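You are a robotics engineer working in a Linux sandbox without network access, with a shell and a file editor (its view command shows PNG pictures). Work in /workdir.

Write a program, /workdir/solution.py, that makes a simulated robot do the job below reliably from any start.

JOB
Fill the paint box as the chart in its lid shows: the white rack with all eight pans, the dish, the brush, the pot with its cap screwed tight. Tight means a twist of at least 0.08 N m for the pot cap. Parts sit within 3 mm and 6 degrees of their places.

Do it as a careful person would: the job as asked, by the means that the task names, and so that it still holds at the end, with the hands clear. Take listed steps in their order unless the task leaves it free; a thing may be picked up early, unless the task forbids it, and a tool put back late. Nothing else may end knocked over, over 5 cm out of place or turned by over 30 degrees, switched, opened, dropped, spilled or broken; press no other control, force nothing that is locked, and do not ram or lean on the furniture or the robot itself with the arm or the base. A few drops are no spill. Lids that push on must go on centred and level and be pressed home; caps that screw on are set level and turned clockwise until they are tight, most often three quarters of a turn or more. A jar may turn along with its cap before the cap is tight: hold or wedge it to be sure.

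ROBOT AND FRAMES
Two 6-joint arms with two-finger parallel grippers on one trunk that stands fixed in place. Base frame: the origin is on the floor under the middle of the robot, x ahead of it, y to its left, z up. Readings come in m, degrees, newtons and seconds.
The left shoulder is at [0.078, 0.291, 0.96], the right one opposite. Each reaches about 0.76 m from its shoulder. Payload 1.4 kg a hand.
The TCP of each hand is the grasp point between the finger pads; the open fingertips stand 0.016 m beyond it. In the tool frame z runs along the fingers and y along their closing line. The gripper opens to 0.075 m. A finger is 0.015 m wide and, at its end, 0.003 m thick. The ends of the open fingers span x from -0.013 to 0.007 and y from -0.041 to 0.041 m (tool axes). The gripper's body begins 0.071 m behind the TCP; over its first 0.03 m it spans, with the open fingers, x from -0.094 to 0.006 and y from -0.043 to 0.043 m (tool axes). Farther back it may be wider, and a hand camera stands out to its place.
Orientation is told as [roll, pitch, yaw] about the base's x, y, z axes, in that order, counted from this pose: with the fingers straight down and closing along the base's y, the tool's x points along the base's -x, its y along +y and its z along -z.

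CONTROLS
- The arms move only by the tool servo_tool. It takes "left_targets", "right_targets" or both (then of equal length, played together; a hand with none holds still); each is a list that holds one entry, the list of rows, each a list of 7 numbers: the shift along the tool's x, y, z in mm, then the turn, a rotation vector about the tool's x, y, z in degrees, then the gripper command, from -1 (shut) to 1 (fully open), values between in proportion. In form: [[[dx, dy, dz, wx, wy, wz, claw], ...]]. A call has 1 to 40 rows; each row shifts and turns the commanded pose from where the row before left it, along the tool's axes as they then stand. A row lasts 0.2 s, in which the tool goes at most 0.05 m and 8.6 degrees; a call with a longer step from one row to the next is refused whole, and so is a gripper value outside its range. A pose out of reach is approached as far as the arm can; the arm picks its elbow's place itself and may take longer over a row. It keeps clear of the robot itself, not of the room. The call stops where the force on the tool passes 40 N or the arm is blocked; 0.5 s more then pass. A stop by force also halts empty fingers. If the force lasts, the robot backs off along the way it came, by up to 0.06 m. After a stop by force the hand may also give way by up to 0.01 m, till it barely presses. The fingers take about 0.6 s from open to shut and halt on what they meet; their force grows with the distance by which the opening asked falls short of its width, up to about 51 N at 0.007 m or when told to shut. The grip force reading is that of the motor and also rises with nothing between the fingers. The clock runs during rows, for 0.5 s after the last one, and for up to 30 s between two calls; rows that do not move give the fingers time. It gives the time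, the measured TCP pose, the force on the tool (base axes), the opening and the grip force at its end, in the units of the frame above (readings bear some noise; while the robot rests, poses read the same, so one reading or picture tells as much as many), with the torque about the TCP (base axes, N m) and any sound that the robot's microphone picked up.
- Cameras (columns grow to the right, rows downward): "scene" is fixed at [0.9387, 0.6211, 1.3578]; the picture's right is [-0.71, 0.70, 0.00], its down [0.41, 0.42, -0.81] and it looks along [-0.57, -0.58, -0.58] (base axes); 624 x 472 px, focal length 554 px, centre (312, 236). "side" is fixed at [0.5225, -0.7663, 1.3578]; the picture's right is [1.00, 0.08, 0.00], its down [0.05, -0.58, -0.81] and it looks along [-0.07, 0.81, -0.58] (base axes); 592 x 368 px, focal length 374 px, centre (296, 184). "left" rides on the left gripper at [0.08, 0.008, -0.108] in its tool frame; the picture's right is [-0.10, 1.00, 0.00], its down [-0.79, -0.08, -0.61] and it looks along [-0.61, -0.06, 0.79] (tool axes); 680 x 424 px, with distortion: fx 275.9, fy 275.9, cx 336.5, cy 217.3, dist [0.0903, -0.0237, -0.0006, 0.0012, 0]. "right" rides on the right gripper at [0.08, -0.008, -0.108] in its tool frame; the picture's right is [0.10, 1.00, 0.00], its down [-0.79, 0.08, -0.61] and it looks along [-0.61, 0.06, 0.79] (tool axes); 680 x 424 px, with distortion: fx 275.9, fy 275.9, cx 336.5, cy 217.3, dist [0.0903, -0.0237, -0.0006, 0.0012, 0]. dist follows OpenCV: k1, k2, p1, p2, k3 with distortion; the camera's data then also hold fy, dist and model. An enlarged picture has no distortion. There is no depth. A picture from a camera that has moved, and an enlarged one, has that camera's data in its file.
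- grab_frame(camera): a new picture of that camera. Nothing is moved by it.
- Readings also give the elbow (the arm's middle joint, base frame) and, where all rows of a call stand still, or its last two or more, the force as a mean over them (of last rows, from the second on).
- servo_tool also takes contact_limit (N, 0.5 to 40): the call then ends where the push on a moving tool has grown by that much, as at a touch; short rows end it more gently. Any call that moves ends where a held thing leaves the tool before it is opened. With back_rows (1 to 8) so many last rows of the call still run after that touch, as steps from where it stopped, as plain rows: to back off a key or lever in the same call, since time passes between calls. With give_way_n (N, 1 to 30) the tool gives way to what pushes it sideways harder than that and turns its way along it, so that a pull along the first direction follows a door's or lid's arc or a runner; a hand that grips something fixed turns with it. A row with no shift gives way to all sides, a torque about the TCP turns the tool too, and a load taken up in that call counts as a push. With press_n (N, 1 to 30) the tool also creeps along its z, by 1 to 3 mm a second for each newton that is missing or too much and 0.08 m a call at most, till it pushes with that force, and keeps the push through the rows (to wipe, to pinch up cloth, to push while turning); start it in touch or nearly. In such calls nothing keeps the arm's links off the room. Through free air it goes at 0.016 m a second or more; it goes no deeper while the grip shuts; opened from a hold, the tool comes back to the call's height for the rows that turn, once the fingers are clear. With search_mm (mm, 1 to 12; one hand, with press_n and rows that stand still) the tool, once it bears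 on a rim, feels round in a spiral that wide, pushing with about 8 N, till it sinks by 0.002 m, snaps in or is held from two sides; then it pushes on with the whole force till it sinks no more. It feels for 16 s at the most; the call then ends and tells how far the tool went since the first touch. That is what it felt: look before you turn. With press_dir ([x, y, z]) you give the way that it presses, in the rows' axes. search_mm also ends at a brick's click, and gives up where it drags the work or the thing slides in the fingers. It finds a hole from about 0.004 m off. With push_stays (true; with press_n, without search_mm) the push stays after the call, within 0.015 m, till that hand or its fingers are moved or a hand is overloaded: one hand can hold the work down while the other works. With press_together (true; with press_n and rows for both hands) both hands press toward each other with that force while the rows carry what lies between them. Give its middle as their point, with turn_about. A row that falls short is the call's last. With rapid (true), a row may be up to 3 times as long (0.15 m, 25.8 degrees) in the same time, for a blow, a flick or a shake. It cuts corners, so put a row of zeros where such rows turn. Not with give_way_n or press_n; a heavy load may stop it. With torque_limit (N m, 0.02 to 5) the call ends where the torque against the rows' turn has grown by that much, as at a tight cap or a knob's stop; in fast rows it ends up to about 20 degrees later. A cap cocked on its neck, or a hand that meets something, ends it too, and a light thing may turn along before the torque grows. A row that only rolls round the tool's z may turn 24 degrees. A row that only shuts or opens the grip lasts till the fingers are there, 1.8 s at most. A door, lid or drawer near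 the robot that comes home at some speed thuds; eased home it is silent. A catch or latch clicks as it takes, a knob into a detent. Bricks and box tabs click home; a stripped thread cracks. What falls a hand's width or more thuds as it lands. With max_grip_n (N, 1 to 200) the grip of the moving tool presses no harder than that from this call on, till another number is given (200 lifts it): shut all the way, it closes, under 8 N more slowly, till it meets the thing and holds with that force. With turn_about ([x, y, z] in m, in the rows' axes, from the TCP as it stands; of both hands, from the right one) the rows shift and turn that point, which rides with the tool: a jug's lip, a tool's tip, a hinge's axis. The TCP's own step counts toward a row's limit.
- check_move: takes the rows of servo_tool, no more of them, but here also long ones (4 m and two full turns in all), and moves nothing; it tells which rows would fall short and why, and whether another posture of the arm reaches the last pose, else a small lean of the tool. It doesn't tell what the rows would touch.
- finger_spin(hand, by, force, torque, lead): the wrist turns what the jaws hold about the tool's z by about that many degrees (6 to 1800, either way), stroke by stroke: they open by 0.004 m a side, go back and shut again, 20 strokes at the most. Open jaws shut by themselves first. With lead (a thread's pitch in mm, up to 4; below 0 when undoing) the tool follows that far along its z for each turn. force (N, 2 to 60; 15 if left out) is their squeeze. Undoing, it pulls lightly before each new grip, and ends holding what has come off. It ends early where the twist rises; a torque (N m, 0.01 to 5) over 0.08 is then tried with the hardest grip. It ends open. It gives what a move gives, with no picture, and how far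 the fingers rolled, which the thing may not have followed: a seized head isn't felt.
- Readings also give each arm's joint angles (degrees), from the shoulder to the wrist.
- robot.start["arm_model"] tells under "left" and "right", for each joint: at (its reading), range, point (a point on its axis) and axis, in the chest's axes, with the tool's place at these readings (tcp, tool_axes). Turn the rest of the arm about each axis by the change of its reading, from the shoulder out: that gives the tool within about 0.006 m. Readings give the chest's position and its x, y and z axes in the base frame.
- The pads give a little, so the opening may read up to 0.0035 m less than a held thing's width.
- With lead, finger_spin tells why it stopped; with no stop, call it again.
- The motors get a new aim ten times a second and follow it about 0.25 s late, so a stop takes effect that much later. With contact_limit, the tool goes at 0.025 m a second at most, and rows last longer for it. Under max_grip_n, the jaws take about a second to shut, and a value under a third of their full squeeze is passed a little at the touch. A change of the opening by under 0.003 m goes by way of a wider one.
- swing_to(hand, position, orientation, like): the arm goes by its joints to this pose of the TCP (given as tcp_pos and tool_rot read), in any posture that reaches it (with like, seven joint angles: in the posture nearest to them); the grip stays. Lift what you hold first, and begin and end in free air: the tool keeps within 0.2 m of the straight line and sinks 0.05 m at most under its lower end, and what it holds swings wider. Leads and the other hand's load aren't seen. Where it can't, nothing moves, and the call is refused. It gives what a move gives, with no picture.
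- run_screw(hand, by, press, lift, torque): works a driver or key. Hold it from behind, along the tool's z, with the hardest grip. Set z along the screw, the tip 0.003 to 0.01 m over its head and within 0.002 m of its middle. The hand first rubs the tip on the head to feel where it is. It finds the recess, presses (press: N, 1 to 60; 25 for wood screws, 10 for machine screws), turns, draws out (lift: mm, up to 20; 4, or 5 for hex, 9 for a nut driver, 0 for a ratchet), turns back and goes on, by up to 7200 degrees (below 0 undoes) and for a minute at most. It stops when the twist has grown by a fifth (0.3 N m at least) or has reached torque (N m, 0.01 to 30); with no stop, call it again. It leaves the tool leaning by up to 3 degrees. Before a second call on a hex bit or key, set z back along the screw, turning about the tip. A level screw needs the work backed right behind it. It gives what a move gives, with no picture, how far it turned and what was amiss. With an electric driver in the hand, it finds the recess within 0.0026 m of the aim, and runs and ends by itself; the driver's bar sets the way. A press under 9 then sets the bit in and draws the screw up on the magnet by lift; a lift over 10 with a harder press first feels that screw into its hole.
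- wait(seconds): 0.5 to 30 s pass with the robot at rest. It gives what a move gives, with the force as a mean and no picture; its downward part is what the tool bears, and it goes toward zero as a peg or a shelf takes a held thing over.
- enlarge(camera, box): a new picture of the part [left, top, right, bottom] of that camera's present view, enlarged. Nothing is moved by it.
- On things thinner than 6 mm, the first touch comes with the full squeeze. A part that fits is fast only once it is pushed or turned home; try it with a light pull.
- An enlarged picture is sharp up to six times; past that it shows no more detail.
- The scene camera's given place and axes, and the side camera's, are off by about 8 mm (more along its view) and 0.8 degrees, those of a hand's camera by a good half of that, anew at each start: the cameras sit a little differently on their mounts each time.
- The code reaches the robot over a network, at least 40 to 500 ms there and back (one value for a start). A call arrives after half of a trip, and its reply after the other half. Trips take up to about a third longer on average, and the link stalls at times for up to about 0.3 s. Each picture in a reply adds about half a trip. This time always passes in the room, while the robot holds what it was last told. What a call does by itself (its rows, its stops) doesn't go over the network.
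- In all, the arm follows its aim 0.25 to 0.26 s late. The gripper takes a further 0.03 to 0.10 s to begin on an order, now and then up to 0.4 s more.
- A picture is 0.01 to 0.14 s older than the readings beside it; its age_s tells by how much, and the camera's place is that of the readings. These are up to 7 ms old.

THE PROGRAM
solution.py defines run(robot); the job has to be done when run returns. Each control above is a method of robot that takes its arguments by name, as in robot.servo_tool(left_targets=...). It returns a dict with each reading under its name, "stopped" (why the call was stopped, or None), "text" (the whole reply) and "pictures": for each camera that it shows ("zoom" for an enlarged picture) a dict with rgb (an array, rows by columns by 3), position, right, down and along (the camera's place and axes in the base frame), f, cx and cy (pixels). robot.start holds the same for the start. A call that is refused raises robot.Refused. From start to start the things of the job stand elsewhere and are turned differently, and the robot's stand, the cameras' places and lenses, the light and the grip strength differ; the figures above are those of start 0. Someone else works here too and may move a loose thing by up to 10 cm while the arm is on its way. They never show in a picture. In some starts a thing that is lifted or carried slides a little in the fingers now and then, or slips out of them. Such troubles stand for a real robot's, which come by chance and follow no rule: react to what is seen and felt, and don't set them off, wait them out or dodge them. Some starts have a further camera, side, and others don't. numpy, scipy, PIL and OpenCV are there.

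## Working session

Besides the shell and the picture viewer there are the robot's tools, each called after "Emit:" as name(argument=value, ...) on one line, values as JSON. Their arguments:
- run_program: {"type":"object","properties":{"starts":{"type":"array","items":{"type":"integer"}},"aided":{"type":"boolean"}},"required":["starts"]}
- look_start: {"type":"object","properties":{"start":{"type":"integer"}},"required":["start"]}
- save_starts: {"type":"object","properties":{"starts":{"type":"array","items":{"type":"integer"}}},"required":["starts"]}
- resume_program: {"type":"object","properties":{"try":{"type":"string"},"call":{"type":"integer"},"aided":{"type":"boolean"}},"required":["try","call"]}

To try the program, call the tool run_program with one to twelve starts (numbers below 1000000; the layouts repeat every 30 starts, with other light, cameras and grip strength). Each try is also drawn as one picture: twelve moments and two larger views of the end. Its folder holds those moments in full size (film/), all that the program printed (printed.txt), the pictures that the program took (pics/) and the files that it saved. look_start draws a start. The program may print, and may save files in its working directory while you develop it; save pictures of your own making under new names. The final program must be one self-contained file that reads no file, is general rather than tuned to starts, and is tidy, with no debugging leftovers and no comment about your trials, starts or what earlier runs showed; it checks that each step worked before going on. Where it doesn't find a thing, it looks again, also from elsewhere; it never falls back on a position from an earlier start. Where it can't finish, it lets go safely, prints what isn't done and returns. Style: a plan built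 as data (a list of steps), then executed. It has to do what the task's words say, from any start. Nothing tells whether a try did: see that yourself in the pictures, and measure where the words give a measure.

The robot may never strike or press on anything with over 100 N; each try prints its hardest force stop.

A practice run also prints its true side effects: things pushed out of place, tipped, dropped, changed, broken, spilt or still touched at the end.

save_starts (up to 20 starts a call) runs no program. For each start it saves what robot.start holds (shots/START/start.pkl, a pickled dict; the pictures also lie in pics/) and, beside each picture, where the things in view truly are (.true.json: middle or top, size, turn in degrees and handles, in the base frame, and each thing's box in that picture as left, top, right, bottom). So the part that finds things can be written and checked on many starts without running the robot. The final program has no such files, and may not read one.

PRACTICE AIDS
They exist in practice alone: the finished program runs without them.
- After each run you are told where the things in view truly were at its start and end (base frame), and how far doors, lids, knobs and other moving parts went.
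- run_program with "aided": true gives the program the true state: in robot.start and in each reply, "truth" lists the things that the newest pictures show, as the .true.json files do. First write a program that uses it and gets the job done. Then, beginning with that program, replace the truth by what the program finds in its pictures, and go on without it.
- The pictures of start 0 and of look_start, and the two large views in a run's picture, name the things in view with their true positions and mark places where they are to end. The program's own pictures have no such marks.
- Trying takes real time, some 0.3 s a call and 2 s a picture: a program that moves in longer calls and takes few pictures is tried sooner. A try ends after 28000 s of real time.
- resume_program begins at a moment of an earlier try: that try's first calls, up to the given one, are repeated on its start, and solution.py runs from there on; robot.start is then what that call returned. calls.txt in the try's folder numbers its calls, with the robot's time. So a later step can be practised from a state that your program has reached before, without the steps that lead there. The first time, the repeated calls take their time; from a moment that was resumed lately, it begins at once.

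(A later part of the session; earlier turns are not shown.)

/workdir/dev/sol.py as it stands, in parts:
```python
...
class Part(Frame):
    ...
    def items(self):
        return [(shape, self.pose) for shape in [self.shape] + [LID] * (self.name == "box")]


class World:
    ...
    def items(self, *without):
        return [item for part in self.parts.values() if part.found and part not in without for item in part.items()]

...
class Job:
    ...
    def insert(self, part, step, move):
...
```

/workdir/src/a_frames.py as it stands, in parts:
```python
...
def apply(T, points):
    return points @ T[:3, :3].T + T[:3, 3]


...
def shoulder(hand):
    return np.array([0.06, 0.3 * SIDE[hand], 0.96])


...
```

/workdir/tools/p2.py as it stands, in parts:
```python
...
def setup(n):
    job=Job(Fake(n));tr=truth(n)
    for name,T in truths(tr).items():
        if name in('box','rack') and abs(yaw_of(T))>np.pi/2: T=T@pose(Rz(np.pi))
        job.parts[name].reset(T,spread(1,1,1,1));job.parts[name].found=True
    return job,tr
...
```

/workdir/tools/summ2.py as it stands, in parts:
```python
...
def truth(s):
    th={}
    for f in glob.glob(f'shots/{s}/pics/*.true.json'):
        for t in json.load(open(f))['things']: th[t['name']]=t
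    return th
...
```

```bash
cd /workdir; cat src/f_arm.py src/g_world.py
```

```text
# ---------------------------------------------------------------- moving an arm with soft joints

# How far each joint trails its aim: after a long move, more for each N m of burden, and when nudged forward or back.
TRAIL, BURDENED_TRAIL = np.array([[0.34, 0.12, 0.08, 0.56, 0.6, 0.4], [0, 0.15, 0.15, 0, 0, 0]]) * DEG
BREAKAWAY = np.array([[0.26, 0.75, 0.32, 0.39, 0.49, 0.1], [0.25, 1.03, 0.45, 0.39, 0.5, 0.1]]) * DEG
# The robot keeps its last aim until the new one differs enough; a twitch of the last joint sees to that.
TWITCH = np.array([0, 0, 0, 0, 0, 0.65]) * DEG
TOOL_DOUBT, TOOL_JITTER = spread(1.1, 1.1, 0.28, 0.28), spread(0.15, 0.15, 0.04, 0.04)
NUDGE_SCATTER = np.array([0.2, 0.12, 0.13, 0.13, 0.11, 0.1]) * DEG
STIFFNESS = np.array([80, 80, 80, 10, 10, 10])
FULL_WIDTH = 0.075


def reported_pose(reply, hand):
    R = Rotation.from_euler("xyz", reply[f"{hand}_tool_rot"], degrees=True).as_matrix()
    return pose(R @ DOWN, reply[f"{hand}_tcp_pos"])


class Arm:
    """One arm. Postures are joint readings; poses are where the tool truly is, as the filter has it."""

    def __init__(self, robot, kalman, hand):
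        self.robot, self.hand = robot, hand
        pivot, L = shift(*shoulder(hand)), lever(-shoulder(hand))
        doubt = np.diag(np.r_[np.array([8, 2.5, 4]) * MM, np.array([0.3, 0.5, 0.15]) * DEG] ** 2)
        self.base = Frame(kalman, pivot @ pose(Ry(-DEG)) @ inverse(pivot), L @ doubt @ L.T)
        self.linkage = Linkage(kalman, hand, self.base)
        self.tool = Frame(kalman, np.eye(4), TOOL_DOUBT, self.linkage)
        self.aim = reported_pose(robot.start, hand)
        self.mount = inverse(self.aim) @ camera_pose(robot.start["pictures"][hand])
        self.camera = Frame(kalman, self.mount, spread(3, 5, 0.4, 0.4), self.tool)
        self.opening, self.width, self.breakaway = FULL_WIDTH, robot.start[f"{hand}_width"], BREAKAWAY.copy()
        self.linkage.read(joints(hand, self.aim))

    @property
    def q(self):
        return self.linkage.q

    def read(self, T):
        """Takes in a pose as the motors report it; the farther the arm went, the less its last error holds."""
        q = joints(self.hand, T)
        if q is not None:
            travel = np.abs(q - self.q).max()
            keep = np.exp(-travel / (30 * DEG))
            self.tool.local = nudge(np.eye(4), keep * offset(self.tool.local, np.eye(4)))
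            self.tool.fade(keep)
            self.tool.loosen((1 - keep ** 2) * TOOL_DOUBT + min(1, travel / (0.2 * DEG)) * TOOL_JITTER)
            swing = np.kron(np.eye(2), T[:3, :3].T) @ jacobian(self.hand, q, T[:3, 3])[:, 0] * min(abs(q - self.q)[0] / 2, 0.8 * PLAY)
            self.tool.loosen(np.outer(swing, swing))
            self.linkage.read(q)

    def posture(self, T):
        """The readings at which the tool, coming from where it is, truly is at a pose; or None."""
        q = joints(self.hand, inverse(self.base.local) @ T @ inverse(self.tool.local))
        if q is None:
            return None
        q = q - self.linkage.errors(q)
        if abs(q[0] - self.q[0]) > 0.05 * DEG:
            q[0] += self.linkage.play + PLAY * np.sign(q[0] - self.q[0])
        return q

    def pose_at(self, q):
        return self.base.local @ forward(self.hand, q + self.linkage.errors(q)) @ self.tool.local

    def body(self, q, width):
        points = body_points(self.hand, q + self.linkage.errors(q), width)
        return np.c_[apply(self.base.local, points[:, :3]), points[:, 3]]

    def send(self, aims, **options):
        """Aims the joints at each posture in turn, one to a row."""
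        claw = float(np.clip(2 * self.opening / FULL_WIDTH - 1, -1, 1))
        for first in range(0, len(aims), 40):
            rows = []
            for q in aims[first:first + 40]:
                step = inverse(self.aim) @ forward(self.hand, q)
                move, twist = (step[:3, 3] / MM).round(1), (turn_vector(step[:3, :3]) / DEG).round(2)
                self.aim = self.aim @ pose(turn(twist * DEG), move * MM)
                rows.append([*move.tolist(), *twist.tolist(), claw])
            reply = self.robot.servo_tool(**{f"{self.hand}_targets": [rows]}, **options)
            self.width = reply[f"{self.hand}_width"]
            self.read(reported_pose(reply, self.hand))
            short = [key for key in reply if "out of reach" in key]
            if reply["stopped"] or short:
                self.renew_aim(reply)
                raise Trouble(f"the {self.hand} arm was stopped: {reply['stopped'] or short[0]}")
        return reply

    def renew_aim(self, reply):
        """After a stop the robot's aim is not known; a swing to where the tool stands sets it."""
        self.aim = reported_pose(reply, self.hand)
        try:
            reply = self.robot.swing_to(hand=self.hand, position=reply[f"{self.hand}_tcp_pos"], orientation=reply[f"{self.hand}_tool_rot"])
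            self.read(reported_pose(reply, self.hand))
        except self.robot.Refused:
            pass

    def trail(self, q):
        return TRAIL + BURDENED_TRAIL * np.abs(burden(self.hand, q))

    def follow(self, postures, pace=3.5 * DEG, **options):
        """Goes through postures, aiming ahead by what the joints trail, and comes to rest without strain."""
        aims, last = [], self.q
        for q in postures:
            lead = self.trail(q) * np.tanh((q - last) / (0.3 * DEG))
            count = int(max(np.abs(q - last).max() / pace, np.abs(offset(forward(self.hand, q), forward(self.hand, last))[3:]).sum() / (1.7 * pace))) + 1
            aims += [last + (q - last) * k / count + lead for k in range(1, count + 1)]
            last = q
        return self.send([*aims, aims[-1] + TWITCH, aims[-1] - TWITCH, last + TWITCH, last], **options)

    def glide(self, T, pace=1.0 * DEG):
        """Goes to a pose nearby, about straight."""
        start = self.tool.pose
        way = offset(T, start)
        count = int(np.linalg.norm(way[:3]) / 0.03) + 1
        postures = [self.posture(nudge(start, way * k / count)) for k in range(1, count + 1)]
        if min(map(room, postures)) < 0:
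            raise Trouble(f"the {self.hand} arm cannot reach there")
        self.follow(postures, pace)

    def error(self, T, point):
        """The twist, at a point given in the tool's frame, that would bring the tool to a pose."""
        return offset(T @ shift(*point), self.tool.pose @ shift(*point))

    def settle(self, T, point, tolerance):
        """Nudges as few joints as will do until the tool is at a pose, within a tolerance in mm and degrees."""
        tolerance = np.array(tolerance) * np.repeat([MM, DEG], 3)
        for _ in range(8):
            error = self.error(T, point) / tolerance
            if np.abs(error).max() < 1:
                return True
            J = jacobian(self.hand, self.q, apply(forward(self.hand, self.q), np.array(point))) / tolerance[:, None]
            options = []
            for moved in list(itertools.product((False, True), repeat=6))[1:]:
                change = np.linalg.lstsq(J * moved, error, rcond=1e-9)[0] * moved
                options.append((((J @ change - error) ** 2).sum() + 0.5 * ((J * NUDGE_SCATTER * moved) ** 2).sum(), tuple(change)))
            self.nudge_joints(np.array(min(options)[1]))
        return False

    def nudge_joints(self, change):
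        """Breaks the joints loose for a small change, and learns how much that takes."""
        start, sign = self.q, np.sign(change)
        if sign[0]:
            change[0] += self.linkage.play + PLAY * sign[0]
        side, joint = (sign < 0).astype(int), np.arange(6)
        peak = start + change + sign * self.breakaway[side, joint]
        self.send([peak + TWITCH, peak - TWITCH, peak + TWITCH, start + change - TWITCH, start + change])
        self.breakaway[side, joint] += 0.5 * sign * np.clip(start + change - self.q, -0.3 * DEG, 0.3 * DEG)
        self.breakaway = np.clip(self.breakaway, BREAKAWAY - 0.3 * DEG, BREAKAWAY + 0.5 * DEG)

    def strain(self, force, point):
        """How far beyond the joints to aim for the tool to push with a force at a point."""
        J = jacobian(self.hand, self.q, apply(forward(self.hand, self.q), np.array(point)))
        return J[:3].T @ force / STIFFNESS

    def press(self, newtons, point):
        """Pushes straight down on what the tool touches, and lets off again."""
        strain = self.strain(-newtons * UP, point)
        strain += self.trail(self.q) * np.tanh(strain / (0.5 * DEG))
        ramp = np.linspace(0, 1, int(np.abs(strain).max() / (2 * DEG)) + 3)[1:]
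        start = self.q
        self.send([start + strain * share for share in (*ramp, 1, 1)])
        pressed = self.q
        self.send([pressed + (start + strain - pressed) * (1 - share) for share in ramp])

    def grip(self, opening, **options):
        self.opening = opening
        self.send([joints(self.hand, self.aim)] * 3, **options)
# ---------------------------------------------------------------- keeping track of the parts

SHAPES = {"box": box_shape(), "rack": rack_shape(), "dish": dish_shape(), "stand": stand_shape(), "brush": brush_shape(),
          "pot": pot_shape(), **{paint: pan_shape(paint) for paint in PAINTS}, "cap": cap_shape()}
LID = lid_shape()
OPEN_FINGERS = Shape([solid for side in (-1, 1) for solid in placed(shift(y=side * FULL_WIDTH / 2), finger_solids(side)[:3])], 1.5)
UNKNOWN = spread(300, 0.3, 0.2, 60)
GOOD_FIT = 0.35


class Part(Frame):
    def __init__(self, kalman, name):
        super().__init__(kalman, np.eye(4), UNKNOWN)
        self.name, self.shape, self.look, self.handling = name, SHAPES[name], LOOKS[name], HANDLING.get(name)
        self.found, self.skin, self.small = False, self.shape.skin(0.008), self.shape.radius < 0.035

    @property
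    def held(self):
        return self.parent is not None and not isinstance(self.parent, Part)

    def corners(self, margin=0.0):
        low, high = self.shape.low - margin, self.shape.high + margin
        return apply(self.pose, np.array(list(itertools.product(*zip(low, high)))))

    def rides_on(self, frame):
        return self.parent is frame or isinstance(self.parent, Part) and self.parent.rides_on(frame)

    def items(self):
        return [(shape, self.pose) for shape in [self.shape] + [LID] * (self.name == "box")]


class World:
    """The arms, the cameras and the parts, and the ways to look at them."""

    def __init__(self, robot):
        self.robot, self.kalman = robot, Filter()
        self.arms = {hand: Arm(robot, self.kalman, hand) for hand in SIDE}
        self.cameras = {name: self.arms[name].camera if name in SIDE else Frame(self.kalman, camera_pose(picture), spread(7, 7, 0.7, 0.7))
                        for name, picture in robot.start["pictures"].items()}
        self.exposure = dict.fromkeys(self.cameras)
        self.parts = {name: Part(self.kalman, name) for name in SHAPES}

    def items(self, *without):
        return [item for part in self.parts.values() if part.found and part not in without for item in part.items()]

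    def hands(self):
        return [item for arm in self.arms.values() for item in hand_items(arm.tool.pose, arm.width)]

    def view(self, name, points=None):
        """A new picture, enlarged on the points if there are any."""
        full = self.robot.start["pictures"][name]
        size, box = np.array(full["rgb"].shape[1::-1]), None
        if points is not None:
            local = apply(inverse(self.cameras[name].pose), points)
            pixels = full["f"] * local[:, :2] / np.maximum(local[:, 2:], 0.01) + [full["cx"], full["cy"]]
            low, high = np.clip(pixels.min(0) - 12, 0, size), np.clip(pixels.max(0) + 12, 0, size)
            half = size / 2 * max(((high - low) / size).max(), 0.3 if name in SIDE else 0.17)
            if half[0] < 0.4 * size[0]:
                middle = np.clip((low + high) / 2, half, size - half)
                box = [int(round(v)) for v in (*(middle - half), *(middle + half))]
        reply = self.robot.enlarge(camera=name, box=box) if box else self.robot.grab_frame(camera=name)
        return self.take_in(name, reply["pictures"]["zoom" if box else name])

    def take_in(self, name, picture):
        if name in SIDE:
            self.arms[name].read(camera_pose(picture) @ inverse(self.arms[name].mount))
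        view = View(picture, self.cameras[name], self.exposure[name])
        self.exposure[name] = view.exposure
        return view

    def relation(self, view, frame):
        """How a frame's pose before the camera depends on the filter's errors, and its doubt."""
        view.T = view.camera.pose
        H = frame.slope(frame.pose[:3, 3]) - view.camera.slope(frame.pose[:3, 3])
        return H, H @ self.kalman.cov @ H.T + spread(0.2, 0.2, 0.15, 0.15)

    def accept(self, fit, H):
        if fit.quality > GOOD_FIT:
            self.kalman.update(H, fit.information, fit.pull, fit.floor)
        return fit.quality > GOOD_FIT

    def calibrate(self, arm):
        """Finds how the camera sits on the hand from the open fingers."""
        corners = np.array(list(itertools.product((-0.03, 0.015), (-0.052, 0.052), (-0.012, 0.028))))
        view = self.view(arm.hand, apply(arm.tool.pose, corners))
        H, doubt = self.relation(view, arm.tool)
        return self.accept(measure(view, OPEN_FINGERS, arm.tool.pose, doubt, [(PALM, arm.tool.pose)]), H)

    def observe(self, view, part, slack=None):
        """Measures a part where it is expected or, if it may have slid, within the slack. Gives the fit."""
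        H, doubt = self.relation(view, part)
        others = self.items(part) + part.items()[1:] + self.hands()
        fit = measure(view, part.shape, part.pose, doubt, others)
        if slack is not None and fit.shown > 0.2 and fit.quality < 0.85:
            own = H[:, part.slot]
            wide = measure(view, part.shape, part.pose, doubt + own @ slack @ own.T, others)
            if wide.quality > max(fit.quality + 0.06, part.look.sure - 0.1):
                part.loosen(slack)
                fit = wide
        if fit.pose is not None and part.held and part.small:
            ray = np.r_[fit.pose[:3, 3] - view.eye, 0, 0, 0]
            fit = fit._replace(floor=fit.floor + 0.1 ** 2 * np.outer(ray, ray))
        self.accept(fit, H)
        return fit

    def detect(self, view, part):
        """Looks for a part anywhere on the table in a view."""
        others, best = self.items(part) + self.hands(), (0, None, None)
        view.T = view.camera.pose
        for T in spot(view, part.look.colour, part.look.patch, part.look.yaws * DEG, others):
            H = view.camera.slope(T[:3, 3])
            deviation = np.sqrt(np.diag(H @ self.kalman.cov @ H.T))
            doubt = spread(0.1 * part.shape.radius / MM + 4, 0.5 + deviation[2] / MM, 0.3 + deviation[3:5].max() / DEG, 6)
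            for variant in part.look.variants:
                fit = measure(view, part.shape, T @ variant, doubt, others)
                best = max(best, (fit.quality * fit.colours * min(1, fit.shown + 0.2), fit, T @ variant), key=lambda entry: entry[0])
        score, fit, T = best
        if score > part.look.sure:
            part.reset(T, UNKNOWN)
            part.found = self.accept(fit, self.relation(view, part)[0])
        return score > part.look.sure
```

```bash
cd /workdir; cat src/h_planner.py src/i_job.py; cat solution.py; cat dev/tr.py dev/dbg.py dev/rec.py tools/p2.py tools/p3.py tools/build.py
```

```text
# ---------------------------------------------------------------- choosing grasps and ways

# A way to stand at a part: what it costs, the turn of the part that is used, and the way in and out.
Stance = namedtuple("Stance", "cost turn away")
# A way to move a part with one grasp.
Move = namedtuple("Move", "cost arm grip hold pick place")
HOVER = 0.035


def stance(arm, T, width, obstacles):
    """The cost of having the tool at a pose, and a free way out from there; None if it cannot be."""
    q = arm.posture(T)
    if room(q) < 3:
        return None
    clear = clearance(arm.body(q, width), obstacles)
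    if clear < -0.5 * MM:
        return None
    outward = T[:3, 3] - shoulder(arm.hand)
    for away in (UP, -T[:3, 2]):
        above = [arm.posture(shift(*away * HOVER * share) @ T) for share in (0.3, 1)]
        if min(map(room, above)) > 1.5 and all(clearance(arm.body(a, width), obstacles) > min(clear, 0.004) - MM for a in above):
            lean = np.arccos(np.clip(-T[2, 2], -1, 1))
            return ((lean / (30 * DEG)) ** 2 + 1.5 * np.exp(-clear / (1.5 * MM)) + 8 / room(q) + 0.3 * (q[5] / (90 * DEG)) ** 2
                    + 2 * np.hypot(*outward[:2]) + (away is not UP)), away
    return None


def stances(world, part, T, opened, obstacles, keys=None):
    """The best stance at a part in a pose, for each arm and grasp that has one."""
    found = {}
    for arm, (index, (grip, hold)) in itertools.product(world.arms.values(), enumerate(grasps(part.handling))):
        if keys is None or (arm, index) in keys:
            width = (grip.width + (2 * grip.gap if opened else 1)) * MM
            options = [(stance(arm, T @ S @ hold, width, obstacles), S) for S in part.handling.turns]
            options = [Stance(option[0], S, option[1]) for option, S in options if option]
            if options:
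                found[arm, index] = min(options, key=lambda option: option.cost)
    return found


def best_move(part, picks, places):
    holds = grasps(part.handling)
    moves = [Move(picks[key].cost + 1.5 * places[key].cost, key[0], *holds[key[1]], picks[key], places[key])
             for key in picks if key in places]
    return min(moves, key=lambda move: move.cost, default=None)


def route(world, arm, goal, load=None):
    """Postures that lead to a goal clear of everything, as low and as short as may be."""
    start, width = arm.q, max(arm.width, arm.opening)
    other = next(a for a in world.arms.values() if a is not arm)
    carried = [part for part in world.parts.values() if part is load or load and part.rides_on(load)]
    obstacles = world.items(*carried) + [(shape, other.tool.pose) for shape in (PALM, CAMERA)]

    def margins(q):
        points, T = arm.body(q, width), arm.pose_at(q)
        if load:
            points = np.vstack([points, np.pad(apply(T @ load.local, load.skin), ((0, 0), (0, 1)))])
        return T[:3, 3], clearance(points, obstacles), (points[:, 2] - points[:, 3]).min() - TABLE

    ends, checked = [margins(start), margins(goal)], {}

    def allowed(q):
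        place, clear, height = margins(q)
        gone = [np.linalg.norm(place - end[0]) for end in ends]
        return (clear > min(0.012, *(end[1] - MM + 0.2 * d for end, d in zip(ends, gone)))
                and height > min(0.025, *(end[2] - MM + 0.2 * d for end, d in zip(ends, gone))))

    def free(a, b):
        key = (*a, *b)
        if key not in checked:
            shares = np.linspace(0, 1, int(np.abs(b - a).max() / (1.5 * DEG)) + 3)[1:]
            checked[key] = all(allowed(a + (b - a) * t) for t in np.random.default_rng(0).permutation(shares))
        return checked[key]

    def detours(q):
        T = arm.pose_at(q)
        inward = (shoulder(arm.hand) - T[:3, 3]) * [1, 1, 0]
        inward /= np.linalg.norm(inward)
        yield 0, q
        for up, back in itertools.product((0.015, 0.035, 0.07, 0.12, 0.18), (0, 0.06, 0.13)):
            for lean in (0, 12 * DEG):
                via = arm.posture(nudge(T, np.r_[up * UP + back * inward, lean * np.cross(UP, inward)]))
                if room(via) > 1.5:
                    yield up + 0.8 * back + 0.2 * lean, via
                    break

    pairs = sorted(itertools.product(detours(start), detours(goal)), key=lambda pair: pair[0][0] + pair[1][0])
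    for (_, a), (_, b) in pairs:
        if free(start, a) and free(b, goal) and free(a, b):
            return [q for q in (a, b) if q is not start and q is not goal] + [goal]
    raise Trouble(f"no free way for the {arm.hand} arm")
# ---------------------------------------------------------------- the job

# A step: a part, what it goes into, its pose there, how high the rim stands over that, and the push that seats it.
Step = namedtuple("Step", "part home seat rim push")
# Where the left hand looks from: x, y, z, heading and lean. The right hand's places mirror these.
LOOKOUTS = [(0.36, 0.18, 1.0, 0, 0), (0.36, 0.18, 1.0, 0, 28), (0.40, 0.36, 1.0, -15, 20), (0.30, 0.33, 0.98, 0, 0)]
PARKED = (0.24, 0.42, 0.97, 25, 5)
MOVED = spread(7, 0.1, 0.1, 8)
SLID = spread(3, 3, 6, 6)


def make_plan(chart):
    def pocket(name, height):
        return shift(*np.array([*POCKETS[name][:2], height]) * MM)

    return [*(Step(paint, "rack", shift(0, y * MM, 3.8 * MM), 5.6 * MM, 4) for paint, y in zip(chart, WELLS)),
            Step("rack", "box", pocket("rack", 7.8), 5 * MM, 6),
            Step("dish", "box", pocket("dish", 7.8), 4 * MM, 5),
            Step("brush", "box", pocket("brush", 15.5), 10 * MM, 8),
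            Step("pot", "box", pocket("pot", 7.8), 8 * MM, 5)]


class Job:
    def __init__(self, robot):
        self.world = World(robot)
        self.parts, self.arms = self.world.parts, self.world.arms

    def travel(self, arm, T, load=None):
        goal = arm.posture(T)
        if room(goal) < 0.5:
            raise Trouble(f"the {arm.hand} arm cannot reach there")
        arm.follow(route(self.world, arm, goal, load))

    def station(self, arm, x, y, z, heading, lean):
        side = SIDE[arm.hand]
        T = pose(tool_axes(side * heading * DEG, lean * DEG), (x, side * y, z))
        if np.linalg.norm(arm.tool.pose[:3, 3] - T[:3, 3]) > 0.03 or np.abs(arm.posture(T) - arm.q).max() > 5 * DEG:
            self.travel(arm, T)

    def make_way_for(self, arm):
        for other in self.arms.values():
            if other is not arm:
                self.station(other, *PARKED)

    def review(self, view):
        """Follows up all loose parts in a wide view, and looks for those that are lost."""
        for part in self.parts.values():
            if part.found and part.parent is None:
                part.loosen(spread(0.5, 0, 0, 0.5))
                fit = self.world.observe(view, part, MOVED)
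                part.found = fit.quality > GOOD_FIT or fit.shown < 0.7
        for part in self.parts.values():
            if not part.found and (self.parts["box"].found or part.name == "box"):
                self.world.detect(view, part)

    def survey(self):
        for k, lookout in enumerate(LOOKOUTS):
            for arm in self.arms.values():
                self.station(arm, *lookout)
                if k == 0:
                    self.world.calibrate(arm)
                self.review(self.world.view(arm.hand))
            if k > 0 and all(part.found for part in self.parts.values() if part.handling):
                return

    def pick(self, part, move):
        arm, grip = move.arm, move.grip
        self.make_way_for(arm)
        arm.opening, expected = (grip.width + 2 * grip.gap) * MM, part.pose

        def goal():
            return part.pose @ move.pick.turn @ move.hold

        self.travel(arm, shift(*move.pick.away * HOVER) @ goal())
        self.review(self.world.view(arm.hand))
        change = offset(part.pose, expected)
        if not part.found or np.linalg.norm(change[:3]) > 0.015 or abs(change[5]) > 12 * DEG:
            raise Trouble(f"the {part.name} is not where it was")
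        arm.glide(shift(*move.pick.away * 0.4 * HOVER) @ goal())
        arm.glide(goal())
        if self.world.observe(self.world.view(arm.hand, part.corners(0.012)), part, MOVED).quality < GOOD_FIT:
            raise Trouble(f"the {part.name} is not between the fingers")
        arm.settle(goal(), PAD, (1, 1, 0.8, 2, 2, 2.5))
        arm.grip(0, max_grip_n=part.handling.squeeze)
        self.check_hold(arm, part, grip)
        part.local = part.local @ move.pick.turn
        part.attach(arm.tool)
        part.loosen(np.diag([0.5 * MM, 3 * MM, 0.4 * MM, 3 * DEG, 1 * DEG, 4 * DEG]) ** 2)
        part.expect(arm.tool, inverse(move.hold), (50, 0.5, 50, 1, 50, 1))
        arm.glide(shift(*move.pick.away * HOVER) @ arm.tool.pose, 1.5 * DEG)
        self.check_hold(arm, part, grip)

    def check_hold(self, arm, part, grip):
        if not -4.5 < arm.width / MM - grip.width < 2.5:
            raise Trouble(f"the {part.name} is not held")

    def sight(self, arm, part, home, seat):
        """Measures the held part and what it goes into in one picture; gives its offset from the seat."""
        view = self.world.view(arm.hand, np.vstack([part.corners(0.01), apply(home.pose @ seat @ inverse(part.pose), part.corners(0.022))]))
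        fits = [self.world.observe(view, home, MOVED), self.world.observe(view, part, SLID)]
        if min(fit.quality for fit in fits) < GOOD_FIT:
            raise Trouble(f"the {part.name} or the {home.name} is not where it should be")
        return offset(inverse(home.pose @ seat) @ part.pose, np.eye(4))

    def insert(self, part, step, move):
        arm, home, seat = move.arm, self.parts[step.home], step.seat @ move.place.turn
        reach = np.abs(part.skin[:, :2]).max() / MM
        tolerance = np.array([0.7, 0.7, 2, *np.minimum(np.array([1, 1, 0.6]) / reach / DEG, 2)])

        def goal(height):
            return shift(z=height) @ home.pose @ seat @ inverse(part.local)

        self.travel(arm, shift(*move.place.away * 0.8 * HOVER) @ goal(0), part)
        self.check_hold(arm, part, move.grip)
        self.sight(arm, part, home, seat)
        for attempt in range(8):
            arm.glide(goal(step.rim + 4 * MM))
            self.sight(arm, part, home, seat)
            arm.settle(goal(step.rim + 4 * MM), part.local[:3, 3], tolerance)
            arm.glide(goal(-MM), 0.5 * DEG)
            arm.press(step.push, part.local[:3, 3])
            part.loosen(spread(0.3, 0.3, 1.5, 1.5))
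            home.loosen(spread(0.7, 0, 0, 0.4))
            arm.tool.loosen(spread(0.4, 0.4, 0.2, 0.2))
            self.sight(arm, part, home, seat)
            if part.surprise(home, seat, (0.5, 0.5, 0.5, *2 * tolerance[3:])) < 3:
                return
            on_rim = shift(z=step.rim) @ seat, (99, 99, 0.6, 99, 99, 99)
            if part.small and part.surprise(home, *on_rim) < 2.5:
                part.expect(home, *on_rim)
        raise Trouble(f"the {part.name} does not go in")

    def leave(self, part, step, move):
        self.release(move.arm, part, move, 1.5)
        part.reset(step.seat, spread(0.3, 0.3, 0.5, 0.6), self.parts[step.home])
        move.arm.glide(shift(*move.place.away * HOVER) @ move.arm.tool.pose, 1.5 * DEG)

    def release(self, arm, part, move, gap):
        arm.grip((move.grip.width + 2 * gap) * MM)
        part.attach(None)

    def put(self, step):
        part, home = self.parts[step.part], self.parts[step.home]
        obstacles = self.world.items(*[p for p in self.parts.values() if p is part])
        picks = stances(self.world, part, part.pose, True, obstacles)
        places = stances(self.world, part, home.pose @ step.seat, False, obstacles, picks)
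        move = best_move(part, picks, places)
        if move is None:
            raise Trouble(f"no way to move the {part.name}")
        self.pick(part, move)
        self.insert(part, step, move)
        self.leave(part, step, move)


def run(robot):
    job = Job(robot)
    job.survey()
    for step in make_plan(PAINTS):
        job.put(step)
import sys; sys.path.insert(0,'/workdir/dev')
from tr import *
def body(robot,G):
    P=G.P;job=Job(robot);job.survey();w=job.world;plan=make_plan(PAINTS)
    job.put(plan[-1])
    cap,pot=job.parts['cap'],job.parts['pot'];seat=shift(z=.0225)
    obstacles=w.items(cap);picks=stances(w,cap,cap.pose,True,obstacles);places=stances(w,cap,pot.pose@seat,True,obstacles,picks)
    move=best_move(cap,picks,places);arm=move.arm
    def ok(a):
        q=arm.posture(pot.pose@seat@move.place.turn@pose(Rz(a*DEG))@move.hold);return room(q)>3 and clearance(arm.body(q,.05),obstacles)>0
    hi=lo=0
    while hi<45 and ok(hi+5): hi+=5
    while lo>-45 and ok(lo-5): lo-=5
    P('range',hi,lo);move=move._replace(place=move.place._replace(turn=move.place.turn@pose(Rz(hi*DEG))));span=hi-lo
    job.pick(cap,move);S=seat@move.place.turn
    goal=lambda h:shift(z=h)@pot.pose@S@inverse(cap.local)
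    job.travel(arm,shift(*move.place.away*.8*HOVER)@goal(0),cap);job.sight(arm,cap,pot,S)
    for _ in range(2):
        arm.glide(goal(.009));job.sight(arm,cap,pot,S);arm.settle(goal(.009),cap.local[:3,3],(.6,.6,2,1,1,5))
    arm.glide(goal(-.001),.5*DEG);arm.press(3,cap.local[:3,3]);job.sight(arm,cap,pot,S)
    total=0
    for stroke in range(9):
        T0=arm.tool.pose;c=cap.pose[:3,3].copy();pt=apply(inverse(T0),c)
        for a in range(15,span+1,15):
            aims=[]
            for b in range(a-12,a+1,3):
                T=shift(*c)@shift(z=-b/360*.003)@pose(Rz(-b*DEG))@shift(*-c)@T0;q=arm.posture(T);qp=arm.posture(shift(*c)@pose(Rz(3*DEG))@shift(*-c)@shift(z=0)@T)
                aims.append(q+arm.trail(q)*np.tanh((q-qp)/(.3*DEG))+arm.strain(-2*UP,pt))
            r=arm.send(aims);e=offset(T@shift(*pt),arm.tool.pose@shift(*pt))*U;h=arm.hand
            P('  turn',total+a,'err',e,'lag',(aims[-1]-arm.q)/DEG,'F',r[h+'_wrist_force'],'T',r[h+'_torque'],{k:v for k,v in r.items() if 'sound' in k})
        total+=a
        if stroke>0 and e[5]<-4: P('stalled')
        arm.send([arm.q+TWITCH,arm.q])
        cap.loosen(spread(.3,.3,1,1));job.sight(arm,cap,pot,S);P('   TRUTH',robot.truth['pot cap'],robot.truth['water pot']['yaw'],robot.truth['paint box']['yaw'])
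        arm.grip(.047);cap.attach(pot);loc=inverse(arm.tool.pose)@cap.pose
        c=pot.pose[:3,3];T1=arm.tool.pose
        arm.follow([arm.posture(shift(*c)@pose(Rz(b*DEG))@shift(*-c)@T1) for b in range(15,a+1,15)])
        z=cap.local[2,3];cap.local=shift(z=z)@move.place.turn
        w.observe(w.view(arm.hand,cap.corners(.02)),cap,spread(1,1,1,1))
        arm.settle(cap.pose@move.hold,PAD,(1,1,1,2,2,5))
        arm.grip(0,max_grip_n=8);P('regrip',arm.width);cap.attach(arm.tool)
    arm.grip(.05);arm.glide(shift(z=.03)@arm.tool.pose)
def run(robot): main(robot,body)
"""dev: wraps the job with logging"""
import sys,time,traceback,os
from dbg import *
from rec import Rec
class T: pass
def install(robot,pics=True):
    G=T();G.robot=robot;G.n=0;G.job=None
    os.makedirs('dbg',exist_ok=True)
    def clock():
        for n,k,r in robot.log[::-1]:
            if 'clock' in r: return r['clock']
    def P(*a): print('[%d %.0f]'%(len(robot.log)-1,clock()),*a,file=G.f,flush=True)
    G.P=P;G.f=open('trace.txt','w')
    def wrap(cls,name,after=None,before=None):
        o=getattr(cls,name)
        def f(self,*a,**k):
            if before: before(self,*a,**k)
            r=o(self,*a,**k)
            if after: after(self,r,*a,**k)
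            return r
        setattr(cls,name,f)
    def lean(X): return np.arccos(-X[2,2])/DEG
    wrap(Job,'pick',before=lambda s,part,m,*a:P('PICK',part.name,m.arm.hand,'w',m.grip.width,'lean %.0f cost %.1f %.1f'%(lean(m.hold),m.pick.cost,m.place.cost),'q',m.arm.posture(part.pose@m.pick.turn@m.hold)/DEG),
        after=lambda s,r,part,m,*a:P(' held w %.1f'%(m.arm.width*1e3),'in hand',offset(part.local,inverse(m.hold))*U))
    INV={b:a for a,b in NAME.items()}
    def tru(part,home,seat):
        if INV[part.name] not in robot.truth or INV[home.name] not in robot.truth: return ''
        R=robot.truth[INV[home.name]];t=robot.truth[INV[part.name]];Th=tpose(R);Th[2,3]=R['foot_top_z'][0]
        per={'pot':90,'rack':180}.get(home.name,360)*DEG;d=yaw_of(home.pose)-yaw_of(Th);Th=Th@pose(Rz(np.round(d/per)*per))
        p=apply(inverse(Th),np.array(t['centre']))-seat[:3,3];p[2]-=part.shape.middle[2]
        return 'true %s yaw %.0f tilt %s'%((p*1e3).round(1),t['yaw']-R['yaw'],t['tilt'])
    G.tru=tru
    wrap(Job,'sight',after=lambda s,r,arm,part,home,seat:P('  sight',r*U,'q',G.q[-2:],tru(part,home,seat)))
    wrap(Frame,'surprise',after=lambda s,r,*a:P('   surprise %.1f'%r))
    wrap(Arm,'glide',after=lambda s,r,X,*a,**k:P('  glide err',s.error(X,PAD)*U))
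    G.nud=0
    def nb(s,c): G.nud+=1
    wrap(Arm,'nudge_joints',before=nb)
    def sa(s,r,X,p,t): G.nud and P('  settle',r,G.nud,s.error(X,p)*U);G.nud=0
    wrap(Arm,'settle',after=sa)
    def pb(s,*a,**k): G.T0=s.tool.pose
    wrap(Arm,'press',before=pb,after=lambda s,r,*a,**k:P('  press moved',offset(s.tool.pose@shift(*PAD),G.T0@shift(*PAD))*U,'F',robot.log[-2][2].get(s.hand+'_wrist_force')))
    G.q=[];G.view=None
    def oa(s,r,view,part,*a):
        G.q.append(float(round(r.quality,2)))
        if r.quality<GOOD_FIT and r.shown>.5: P('   poor',part.name,'%.2f %.2f'%(r.quality,r.shown))
    wrap(World,'observe',after=oa)
    wrap(World,'detect',after=lambda s,r,view,part,*a:r and P('   found',part.name,part.pose[:2,3]*1e3))
    def flush():
        if G.view and pics:
            v,n=G.view;w=G.job.world;v.T=v.camera.pose
            cv2.imwrite('dbg/%04d.jpg'%n,draw(v,w.items()+w.hands(),1),[1,80])
        G.view=None
    G.flush=flush
    def va(s,r,*a,**k): G.view=(r,len(robot.log)-1)
    wrap(World,'view',before=lambda *a,**k:flush(),after=va)
    wrap(Arm,'send',before=lambda *a,**k:flush())
    def ji(s,r,*a): G.job=s
    wrap(Job,'__init__',after=ji)
    return G
def main(robot,body,pics=True):
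    robot=Rec(robot);G=install(robot,pics);t0=time.process_time()
    try: body(robot,G)
    except Exception: traceback.print_exc(file=G.f);print(traceback.format_exc()[-300:])
    G.flush();G.P('cpu %.0f'%(time.process_time()-t0));robot.save()
import sys; sys.path.insert(0,'/workdir/tools')
from sol import *
import sol
from mont import mont
np.set_printoptions(precision=2,suppress=True,linewidth=170)
U=np.repeat([1e3,1/DEG],3)
NAME={'paint box':'box','pan rack':'rack','mixing dish':'dish','paint brush':'brush','water pot':'pot','pot cap':'cap',**{c+' paint pan':c for c in PAINTS}}
def tpose(t): return on_table(*t['centre'][:2],(t['yaw']+90)*DEG)
def truths(tr): return {NAME[n]:tpose(t) for n,t in tr.items() if n in NAME}
def perr(name,T,Tt):
    per={'pot':90,'cap':1e-3,'box':360,'brush':360}.get(name,180);d=(yaw_of(T)-yaw_of(Tt))/DEG
    return np.r_[(T[:2,3]-Tt[:2,3])*1e3,(d+per/2)%per-per/2]
def draw(view,items,k=1,others=()):
    im=cv2.resize(np.clip(view.rgb[:,:,::-1],0,255).astype(np.uint8),None,fx=k,fy=k,interpolation=cv2.INTER_CUBIC)
    for i,(shape,T) in enumerate(items):
        o=Outline(view,shape,T,[*items[:i],*items[i+1:],*others],2000,1.5)
        for u in view.project(apply(T,o.points)): cv2.circle(im,tuple(int(x) for x in (((u+.5)*k-.5)*8).round()),5,(0,255,0),-1,cv2.LINE_AA,3)
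    return im
import pickle,time,cv2,numpy as np
class Rec:
    """Wraps the robot; logs calls, with pictures as PNG/JPEG bytes."""
    def __init__(s,robot):
        s._r=robot;s.start=robot.start;s.Refused=robot.Refused;s.log=[('start',{},s.pack(robot.start))];s.truth={}
        s.note(robot.start)
    def note(s,r):
        for t in r.get('truth',[]): s.truth[t['name']]=t
    def pack(s,r):
        r={k:v for k,v in r.items() if k not in('arm_model',)}
        if r.get('pictures'): r['pictures']={k:{**p,'rgb':cv2.imencode('.png',p['rgb'])[1]} for k,p in r['pictures'].items()}
        return r
    def __getattr__(s,name):
        def call(**k):
            r=getattr(s._r,name)(**k);s.log.append((name,k,s.pack(r)));s.note(r);return r
        return call
    def save(s,name='rec.pkl'):
        for i in range(0,len(s.log),200): pickle.dump(s.log[i:i+200],open(name+str(i//200),'wb'))
def unpack(r):
    r=dict(r)
    if r.get('pictures'): r['pictures']={k:{**p,'rgb':cv2.imdecode(p['rgb'],1)} for k,p in r['pictures'].items()}
    return r
def load(run):
    import glob
    return [x for f in sorted(glob.glob(f'/workdir/runs/{run}/rec.pkl*'),key=lambda f:int(f.split('pkl')[1])) for x in pickle.load(open(f,'rb'))]
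class Replay:
    class Refused(Exception): pass
    def __init__(s,run):
        s.log=load(run);s.start=unpack(s.log[0][2]);s.i=0;s.truth={t['name']:t for t in s.start.get('truth',[])}
    def __getattr__(s,name):
        def call(**k):
            s.i+=1;n,kk,r=s.log[s.i]
            if (n in('enlarge','grab_frame'))!=(name in('enlarge','grab_frame')): raise RuntimeError(f'replay {s.i}: {n} vs {name}')
            r=unpack(r)
            for t in r.get('truth',[]): s.truth[t['name']]=t
            if n in('enlarge','grab_frame'):
                p=list(r['pictures'].values())[0];r['pictures']={'zoom':p,kk['camera']:p}
            return r
        return call
import sys,pickle,time; sys.path.insert(0,'/workdir/dev')
from dbg import *
from summ2 import truth
class Fake:
    def __init__(s,n): s.start=pickle.load(open(f'/workdir/shots/{n}/start.pkl','rb'))
def setup(n):
    job=Job(Fake(n));tr=truth(n)
    for name,T in truths(tr).items():
        if name in('box','rack') and abs(yaw_of(T))>np.pi/2: T=T@pose(Rz(np.pi))
        job.parts[name].reset(T,spread(1,1,1,1));job.parts[name].found=True
    return job,tr
if __name__=='__main__':
  for n in range(20):
    job,tr=setup(n);B=job.parts['box'].pose;line=[]
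    T=B@shift(*np.array([*POCKETS['pot'][:2],7.8+20])*MM)
    for arm in job.arms.values():
        best=[]
        for lean in (0,8,16,24,30,36,42):
            ok=[]
            for h in range(-180,180,5):
                R=tool_axes(h*DEG,lean*DEG);X=T@pose(R,(*-(R@PAD)[:2],4*MM-(TIP_CORNERS@R[2]).min()));q=arm.posture(X)
                ok.append(room(q)>3 and clearance(arm.body(q,.047),job.parts['box'].items())>0)
            run=max((len(list(g)) for k,g in itertools.groupby(ok+ok) if k),default=0);best.append(min(run,72)*5)
        line.append(best)
    print(n,(T[:2,3]*1e3).round(),line)
import sys,pickle,time; sys.path.insert(0,'/workdir/dev')
from p2 import *
def show(d,part):
    H=grasps(part.handling);o={}
    for (arm,i),s in d.items():
        g,h=H[i];o.setdefault('%s%.0f'%(arm.hand[0],g.width),[]).append('%d'%np.round(np.arccos(-h[2,2])/DEG*np.sign(LEANS[i%len(LEANS)]+1e-6)))
    return ' '.join(k+':'+','.join(v) for k,v in o.items())
for n in map(int,sys.argv[1:]) if len(sys.argv)>1 else range(20):
    job,tr=setup(n);w=job.world;t0=time.time();line=''
    plan=make_plan(PAINTS)+[Step('cap','pot',shift(z=.0205),.007,3)]
    for step in plan:
        part,home=job.parts[step.part],job.parts[step.home]
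        if part.found and home.found:
            obstacles=[it for p in w.parts.values() if p.found and p is not part for it in p.items()]
            picks=stances(w,part,part.pose,True,obstacles)
            kids=[p for p in w.parts.values() if p.rides_on(part)];old=part.local;part.local=home.pose@step.seat
            places=stances(w,part,part.pose,False,w.items(part));m=best_move(part,picks,places)
            if m: line+=' %s %s%.0f/%.0f %.1f'%(part.name[:3],m.arm.hand[0],m.grip.width,np.arccos(-m.hold[2,2])/DEG,m.cost)
            elif picks and places: line+=' %s STAGE'%part.name
            else: line+='\n     %s NONE picks [%s] places [%s]\n  '%(part.name,show(picks,part),show(places,part))
        else: line+=' %s ?'%step.part
        part.reset(step.seat,spread(1,1,1,1),home);part.found=True
    print(n,line,'%.0fs'%(time.time()-t0),flush=True)
import glob,sys
src=[open(f).read().strip('\n') for f in sorted(glob.glob('/workdir/src/[a-z]_*.py'))]
text='\n\n\n'.join(src)+'\n'
open('/workdir/dev/sol.py','w').write(text)
if 'final' in sys.argv: open('/workdir/solution.py','w').write(text)
print(len(text.splitlines()),'lines')
```

View /workdir/start0/pics/000_scene.png

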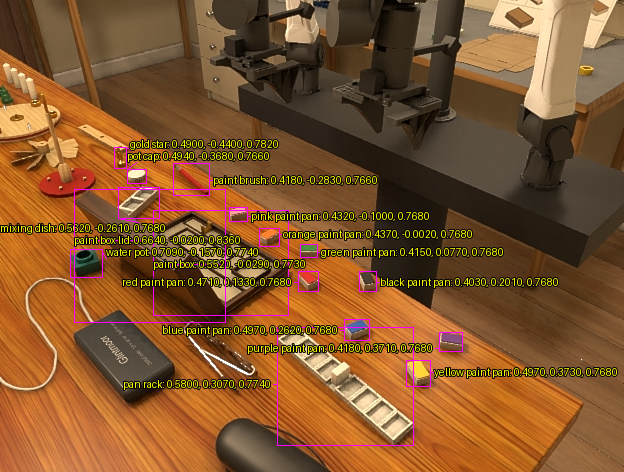

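```bash
cd /workdir; ls shots/0 shots/0/pics; cat tools/summ2.py; python - <<'E'
import sys; sys.path.insert(0,'tools')
from summ2 import truth
for k,v in truth(0).items(): print(k,{a:b for a,b in v.items() if a not in('name','box')})
E
ls runs; du -sh runs shots
```

```text
shots/0:
pics
start.pkl

shots/0/pics:
000_left.json
000_left.png
000_left.true.json
000_right.json
000_right.png
000_right.true.json
000_scene.json
000_scene.png
000_scene.true.json
000_side.json
000_side.png
000_side.true.json
import json,glob,pickle,sys,numpy as np
def truth(s):
    th={}
    for f in glob.glob(f'shots/{s}/pics/*.true.json'):
        for t in json.load(open(f))['things']: th[t['name']]=t
    return th
if __name__=='__main__':
  names=set()
  for s in range(20):
    th=truth(s); names|=set(th)
    d=pickle.load(open(f'shots/{s}/start.pkl','rb'))
    o=f'{s:2d} {len(d["pictures"])} '
    for n in ['paint box','pan rack','mixing dish','paint brush','water pot','pot cap']:
        t=th.get(n)
        o+= f"{n.split()[1]} {t['centre'][0]:.2f},{t['centre'][1]:5.2f},{t['yaw']:4.0f} | " if t else 'none |'
    P=np.array([t['centre'] for n,t in th.items() if 'paint pan' in n])
    print(o,len(P),P.min(0)[:2],P.max(0)[:2], th['paint box']['foot_top_z'], 'mind',min(np.linalg.norm(a-b) for i,a in enumerate(P) for b in P[:i]).round(3))
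  print(names)
paint box {'centre': [0.552, -0.029, 0.773], 'size': [0.25, 0.136, 0.026], 'yaw': -86.0, 'tilt': 0, 'foot_top_z': [0.76, 0.786]}
pan rack {'centre': [0.58, 0.307, 0.774], 'size': [0.222, 0.036, 0.028], 'yaw': 87.0, 'tilt': 0, 'foot_top_z': [0.76, 0.788]}
yellow paint pan {'centre': [0.497, 0.373, 0.768], 'size': [0.019, 0.03, 0.016], 'yaw': 154.0, 'tilt': 0, 'foot_top_z': [0.76, 0.775]}
orange paint pan {'centre': [0.437, -0.002, 0.768], 'size': [0.019, 0.03, 0.016], 'yaw': -87.0, 'tilt': 0, 'foot_top_z': [0.76, 0.775]}
red paint pan {'centre': [0.471, 0.133, 0.768], 'size': [0.019, 0.03, 0.016], 'yaw': 168.0, 'tilt': 0, 'foot_top_z': [0.76, 0.775]}
pink paint pan {'centre': [0.432, -0.1, 0.768], 'size': [0.019, 0.03, 0.016], 'yaw': -112.0, 'tilt': 0, 'foot_top_z': [0.76, 0.775]}
purple paint pan {'centre': [0.418, 0.371, 0.768], 'size': [0.019, 0.03, 0.016], 'yaw': -148.0, 'tilt': 0, 'foot_top_z': [0.76, 0.775]}
blue paint pan {'centre': [0.497, 0.262, 0.768], 'size': [0.019, 0.03, 0.016], 'yaw': 74.0, 'tilt': 0, 'foot_top_z': [0.76, 0.775]}
green paint pan {'centre': [0.415, 0.077, 0.768], 'size': [0.019, 0.03, 0.016], 'yaw': -135.0, 'tilt': 0, 'foot_top_z': [0.76, 0.775]}
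black paint pan {'centre': [0.403, 0.201, 0.768], 'size': [0.019, 0.03, 0.016], 'yaw': -32.0, 'tilt': 0, 'foot_top_z': [0.76, 0.775]}
mixing dish {'centre': [0.562, -0.261, 0.768], 'size': [0.12, 0.036, 0.016], 'yaw': -154.0, 'tilt': 0, 'foot_top_z': [0.76, 0.776]}
water pot {'centre': [0.709, -0.157, 0.774], 'size': [0.04, 0.04, 0.028], 'yaw': 75.0, 'tilt': 0, 'foot_top_z': [0.76, 0.788]}
paint brush {'centre': [0.418, -0.283, 0.766], 'size': [0.156, 0.012, 0.012], 'yaw': -97.0, 'tilt': 15, 'foot_top_z': [0.758, 0.773]}
pot cap {'centre': [0.494, -0.368, 0.766], 'size': [0.037, 0.037, 0.012], 'yaw': -114.0, 'tilt': 0, 'foot_top_z': [0.76, 0.772]}
paint box lid {'centre': [0.664, -0.02, 0.836], 'handles': [[0.685, -0.019, 0.901]], 'moves': 'turns', 'axis': [-0.08, 1.0, 0.0], 'pivot': [0.621, -0.024, 0.778], 'now': 110.0, 'shut_open': [0.0, 110.0]}
gold star {'centre': [0.49, -0.44, 0.782], 'size': [0.032, 0.018, 0.045], 'yaw': -91.0, 'tilt': 0, 'foot_top_z': [0.76, 0.805]}
002_start3
003_start3
004_start11
004_start15
004_start2
004_start3
004_start4
005_start4
006_start0
007_start11
007_start15
007_start3
007_start4
008_start11
008_start3
009_start3
010_start11
010_start15
010_start3
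010_start4
011_start0
011_start1
011_start10
011_start12
011_start13
011_start14
011_start2
011_start5
011_start6
011_start7
011_start8
011_start9
012_start4
012_start8
013_start3
013_start4
013_start8
014_start3
014_start4
014_start8
015_start11
015_start2
015_start8
591M	runs
94M	shots
```

```bash
cd /workdir; cat > tools/m1.py <<'E'
import sys; sys.path.insert(0,'/workdir/dev')
from p2 import *
def topmap(job,tr=None,k=0.5,label=''):
    W,H=int(1200*k),int(640*k);im=np.full((H,W,3),(60,110,170),np.uint8)
    px=lambda p:np.c_[(0.6-p[:,1])*1e3*k,(0.86-p[:,0])*1e3*k].round().astype(np.int32)
    for part in job.parts.values():
        if part.found:
            for shape,T in part.items():
                c=COLOURS[part.look.colour][::-1] if shape is part.shape else (40,40,70)
                cv2.fillConvexPoly(im,cv2.convexHull(px(apply(T,shape.triangles.reshape(-1,3)))),c)
    for part in job.parts.values():
        if part.found and part.small: cv2.fillConvexPoly(im,cv2.convexHull(px(apply(part.pose,part.shape.triangles.reshape(-1,3)))),COLOURS[part.look.colour][::-1])
    if tr and 'gold star' in tr:
        s=np.array([tr['gold star']['centre']]);cv2.circle(im,tuple(px(s)[0].tolist()),int(16*k),(0,200,255),-1);cv2.circle(im,tuple(px(s+[.12,-.005,0])[0].tolist()),int(48*k),(0,0,200),1)
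    for h in SIDE:
        for r in (.45,.6): cv2.circle(im,tuple(px(shoulder(h)[None])[0].tolist()),int(r*1e3*k),(90,140,200),1)
    cv2.putText(im,label,(4,18),0,.6,(255,255,255),2);return im
if __name__=='__main__':
    ims=[topmap(*setup(n),k=.33,label=str(n)) for n in range(20)]
    cv2.imwrite('view/maps.png',np.vstack([np.hstack(ims[i:i+4]) for i in range(0,20,4)]))
E
python tools/m1.py
```

```text
(no output)
```

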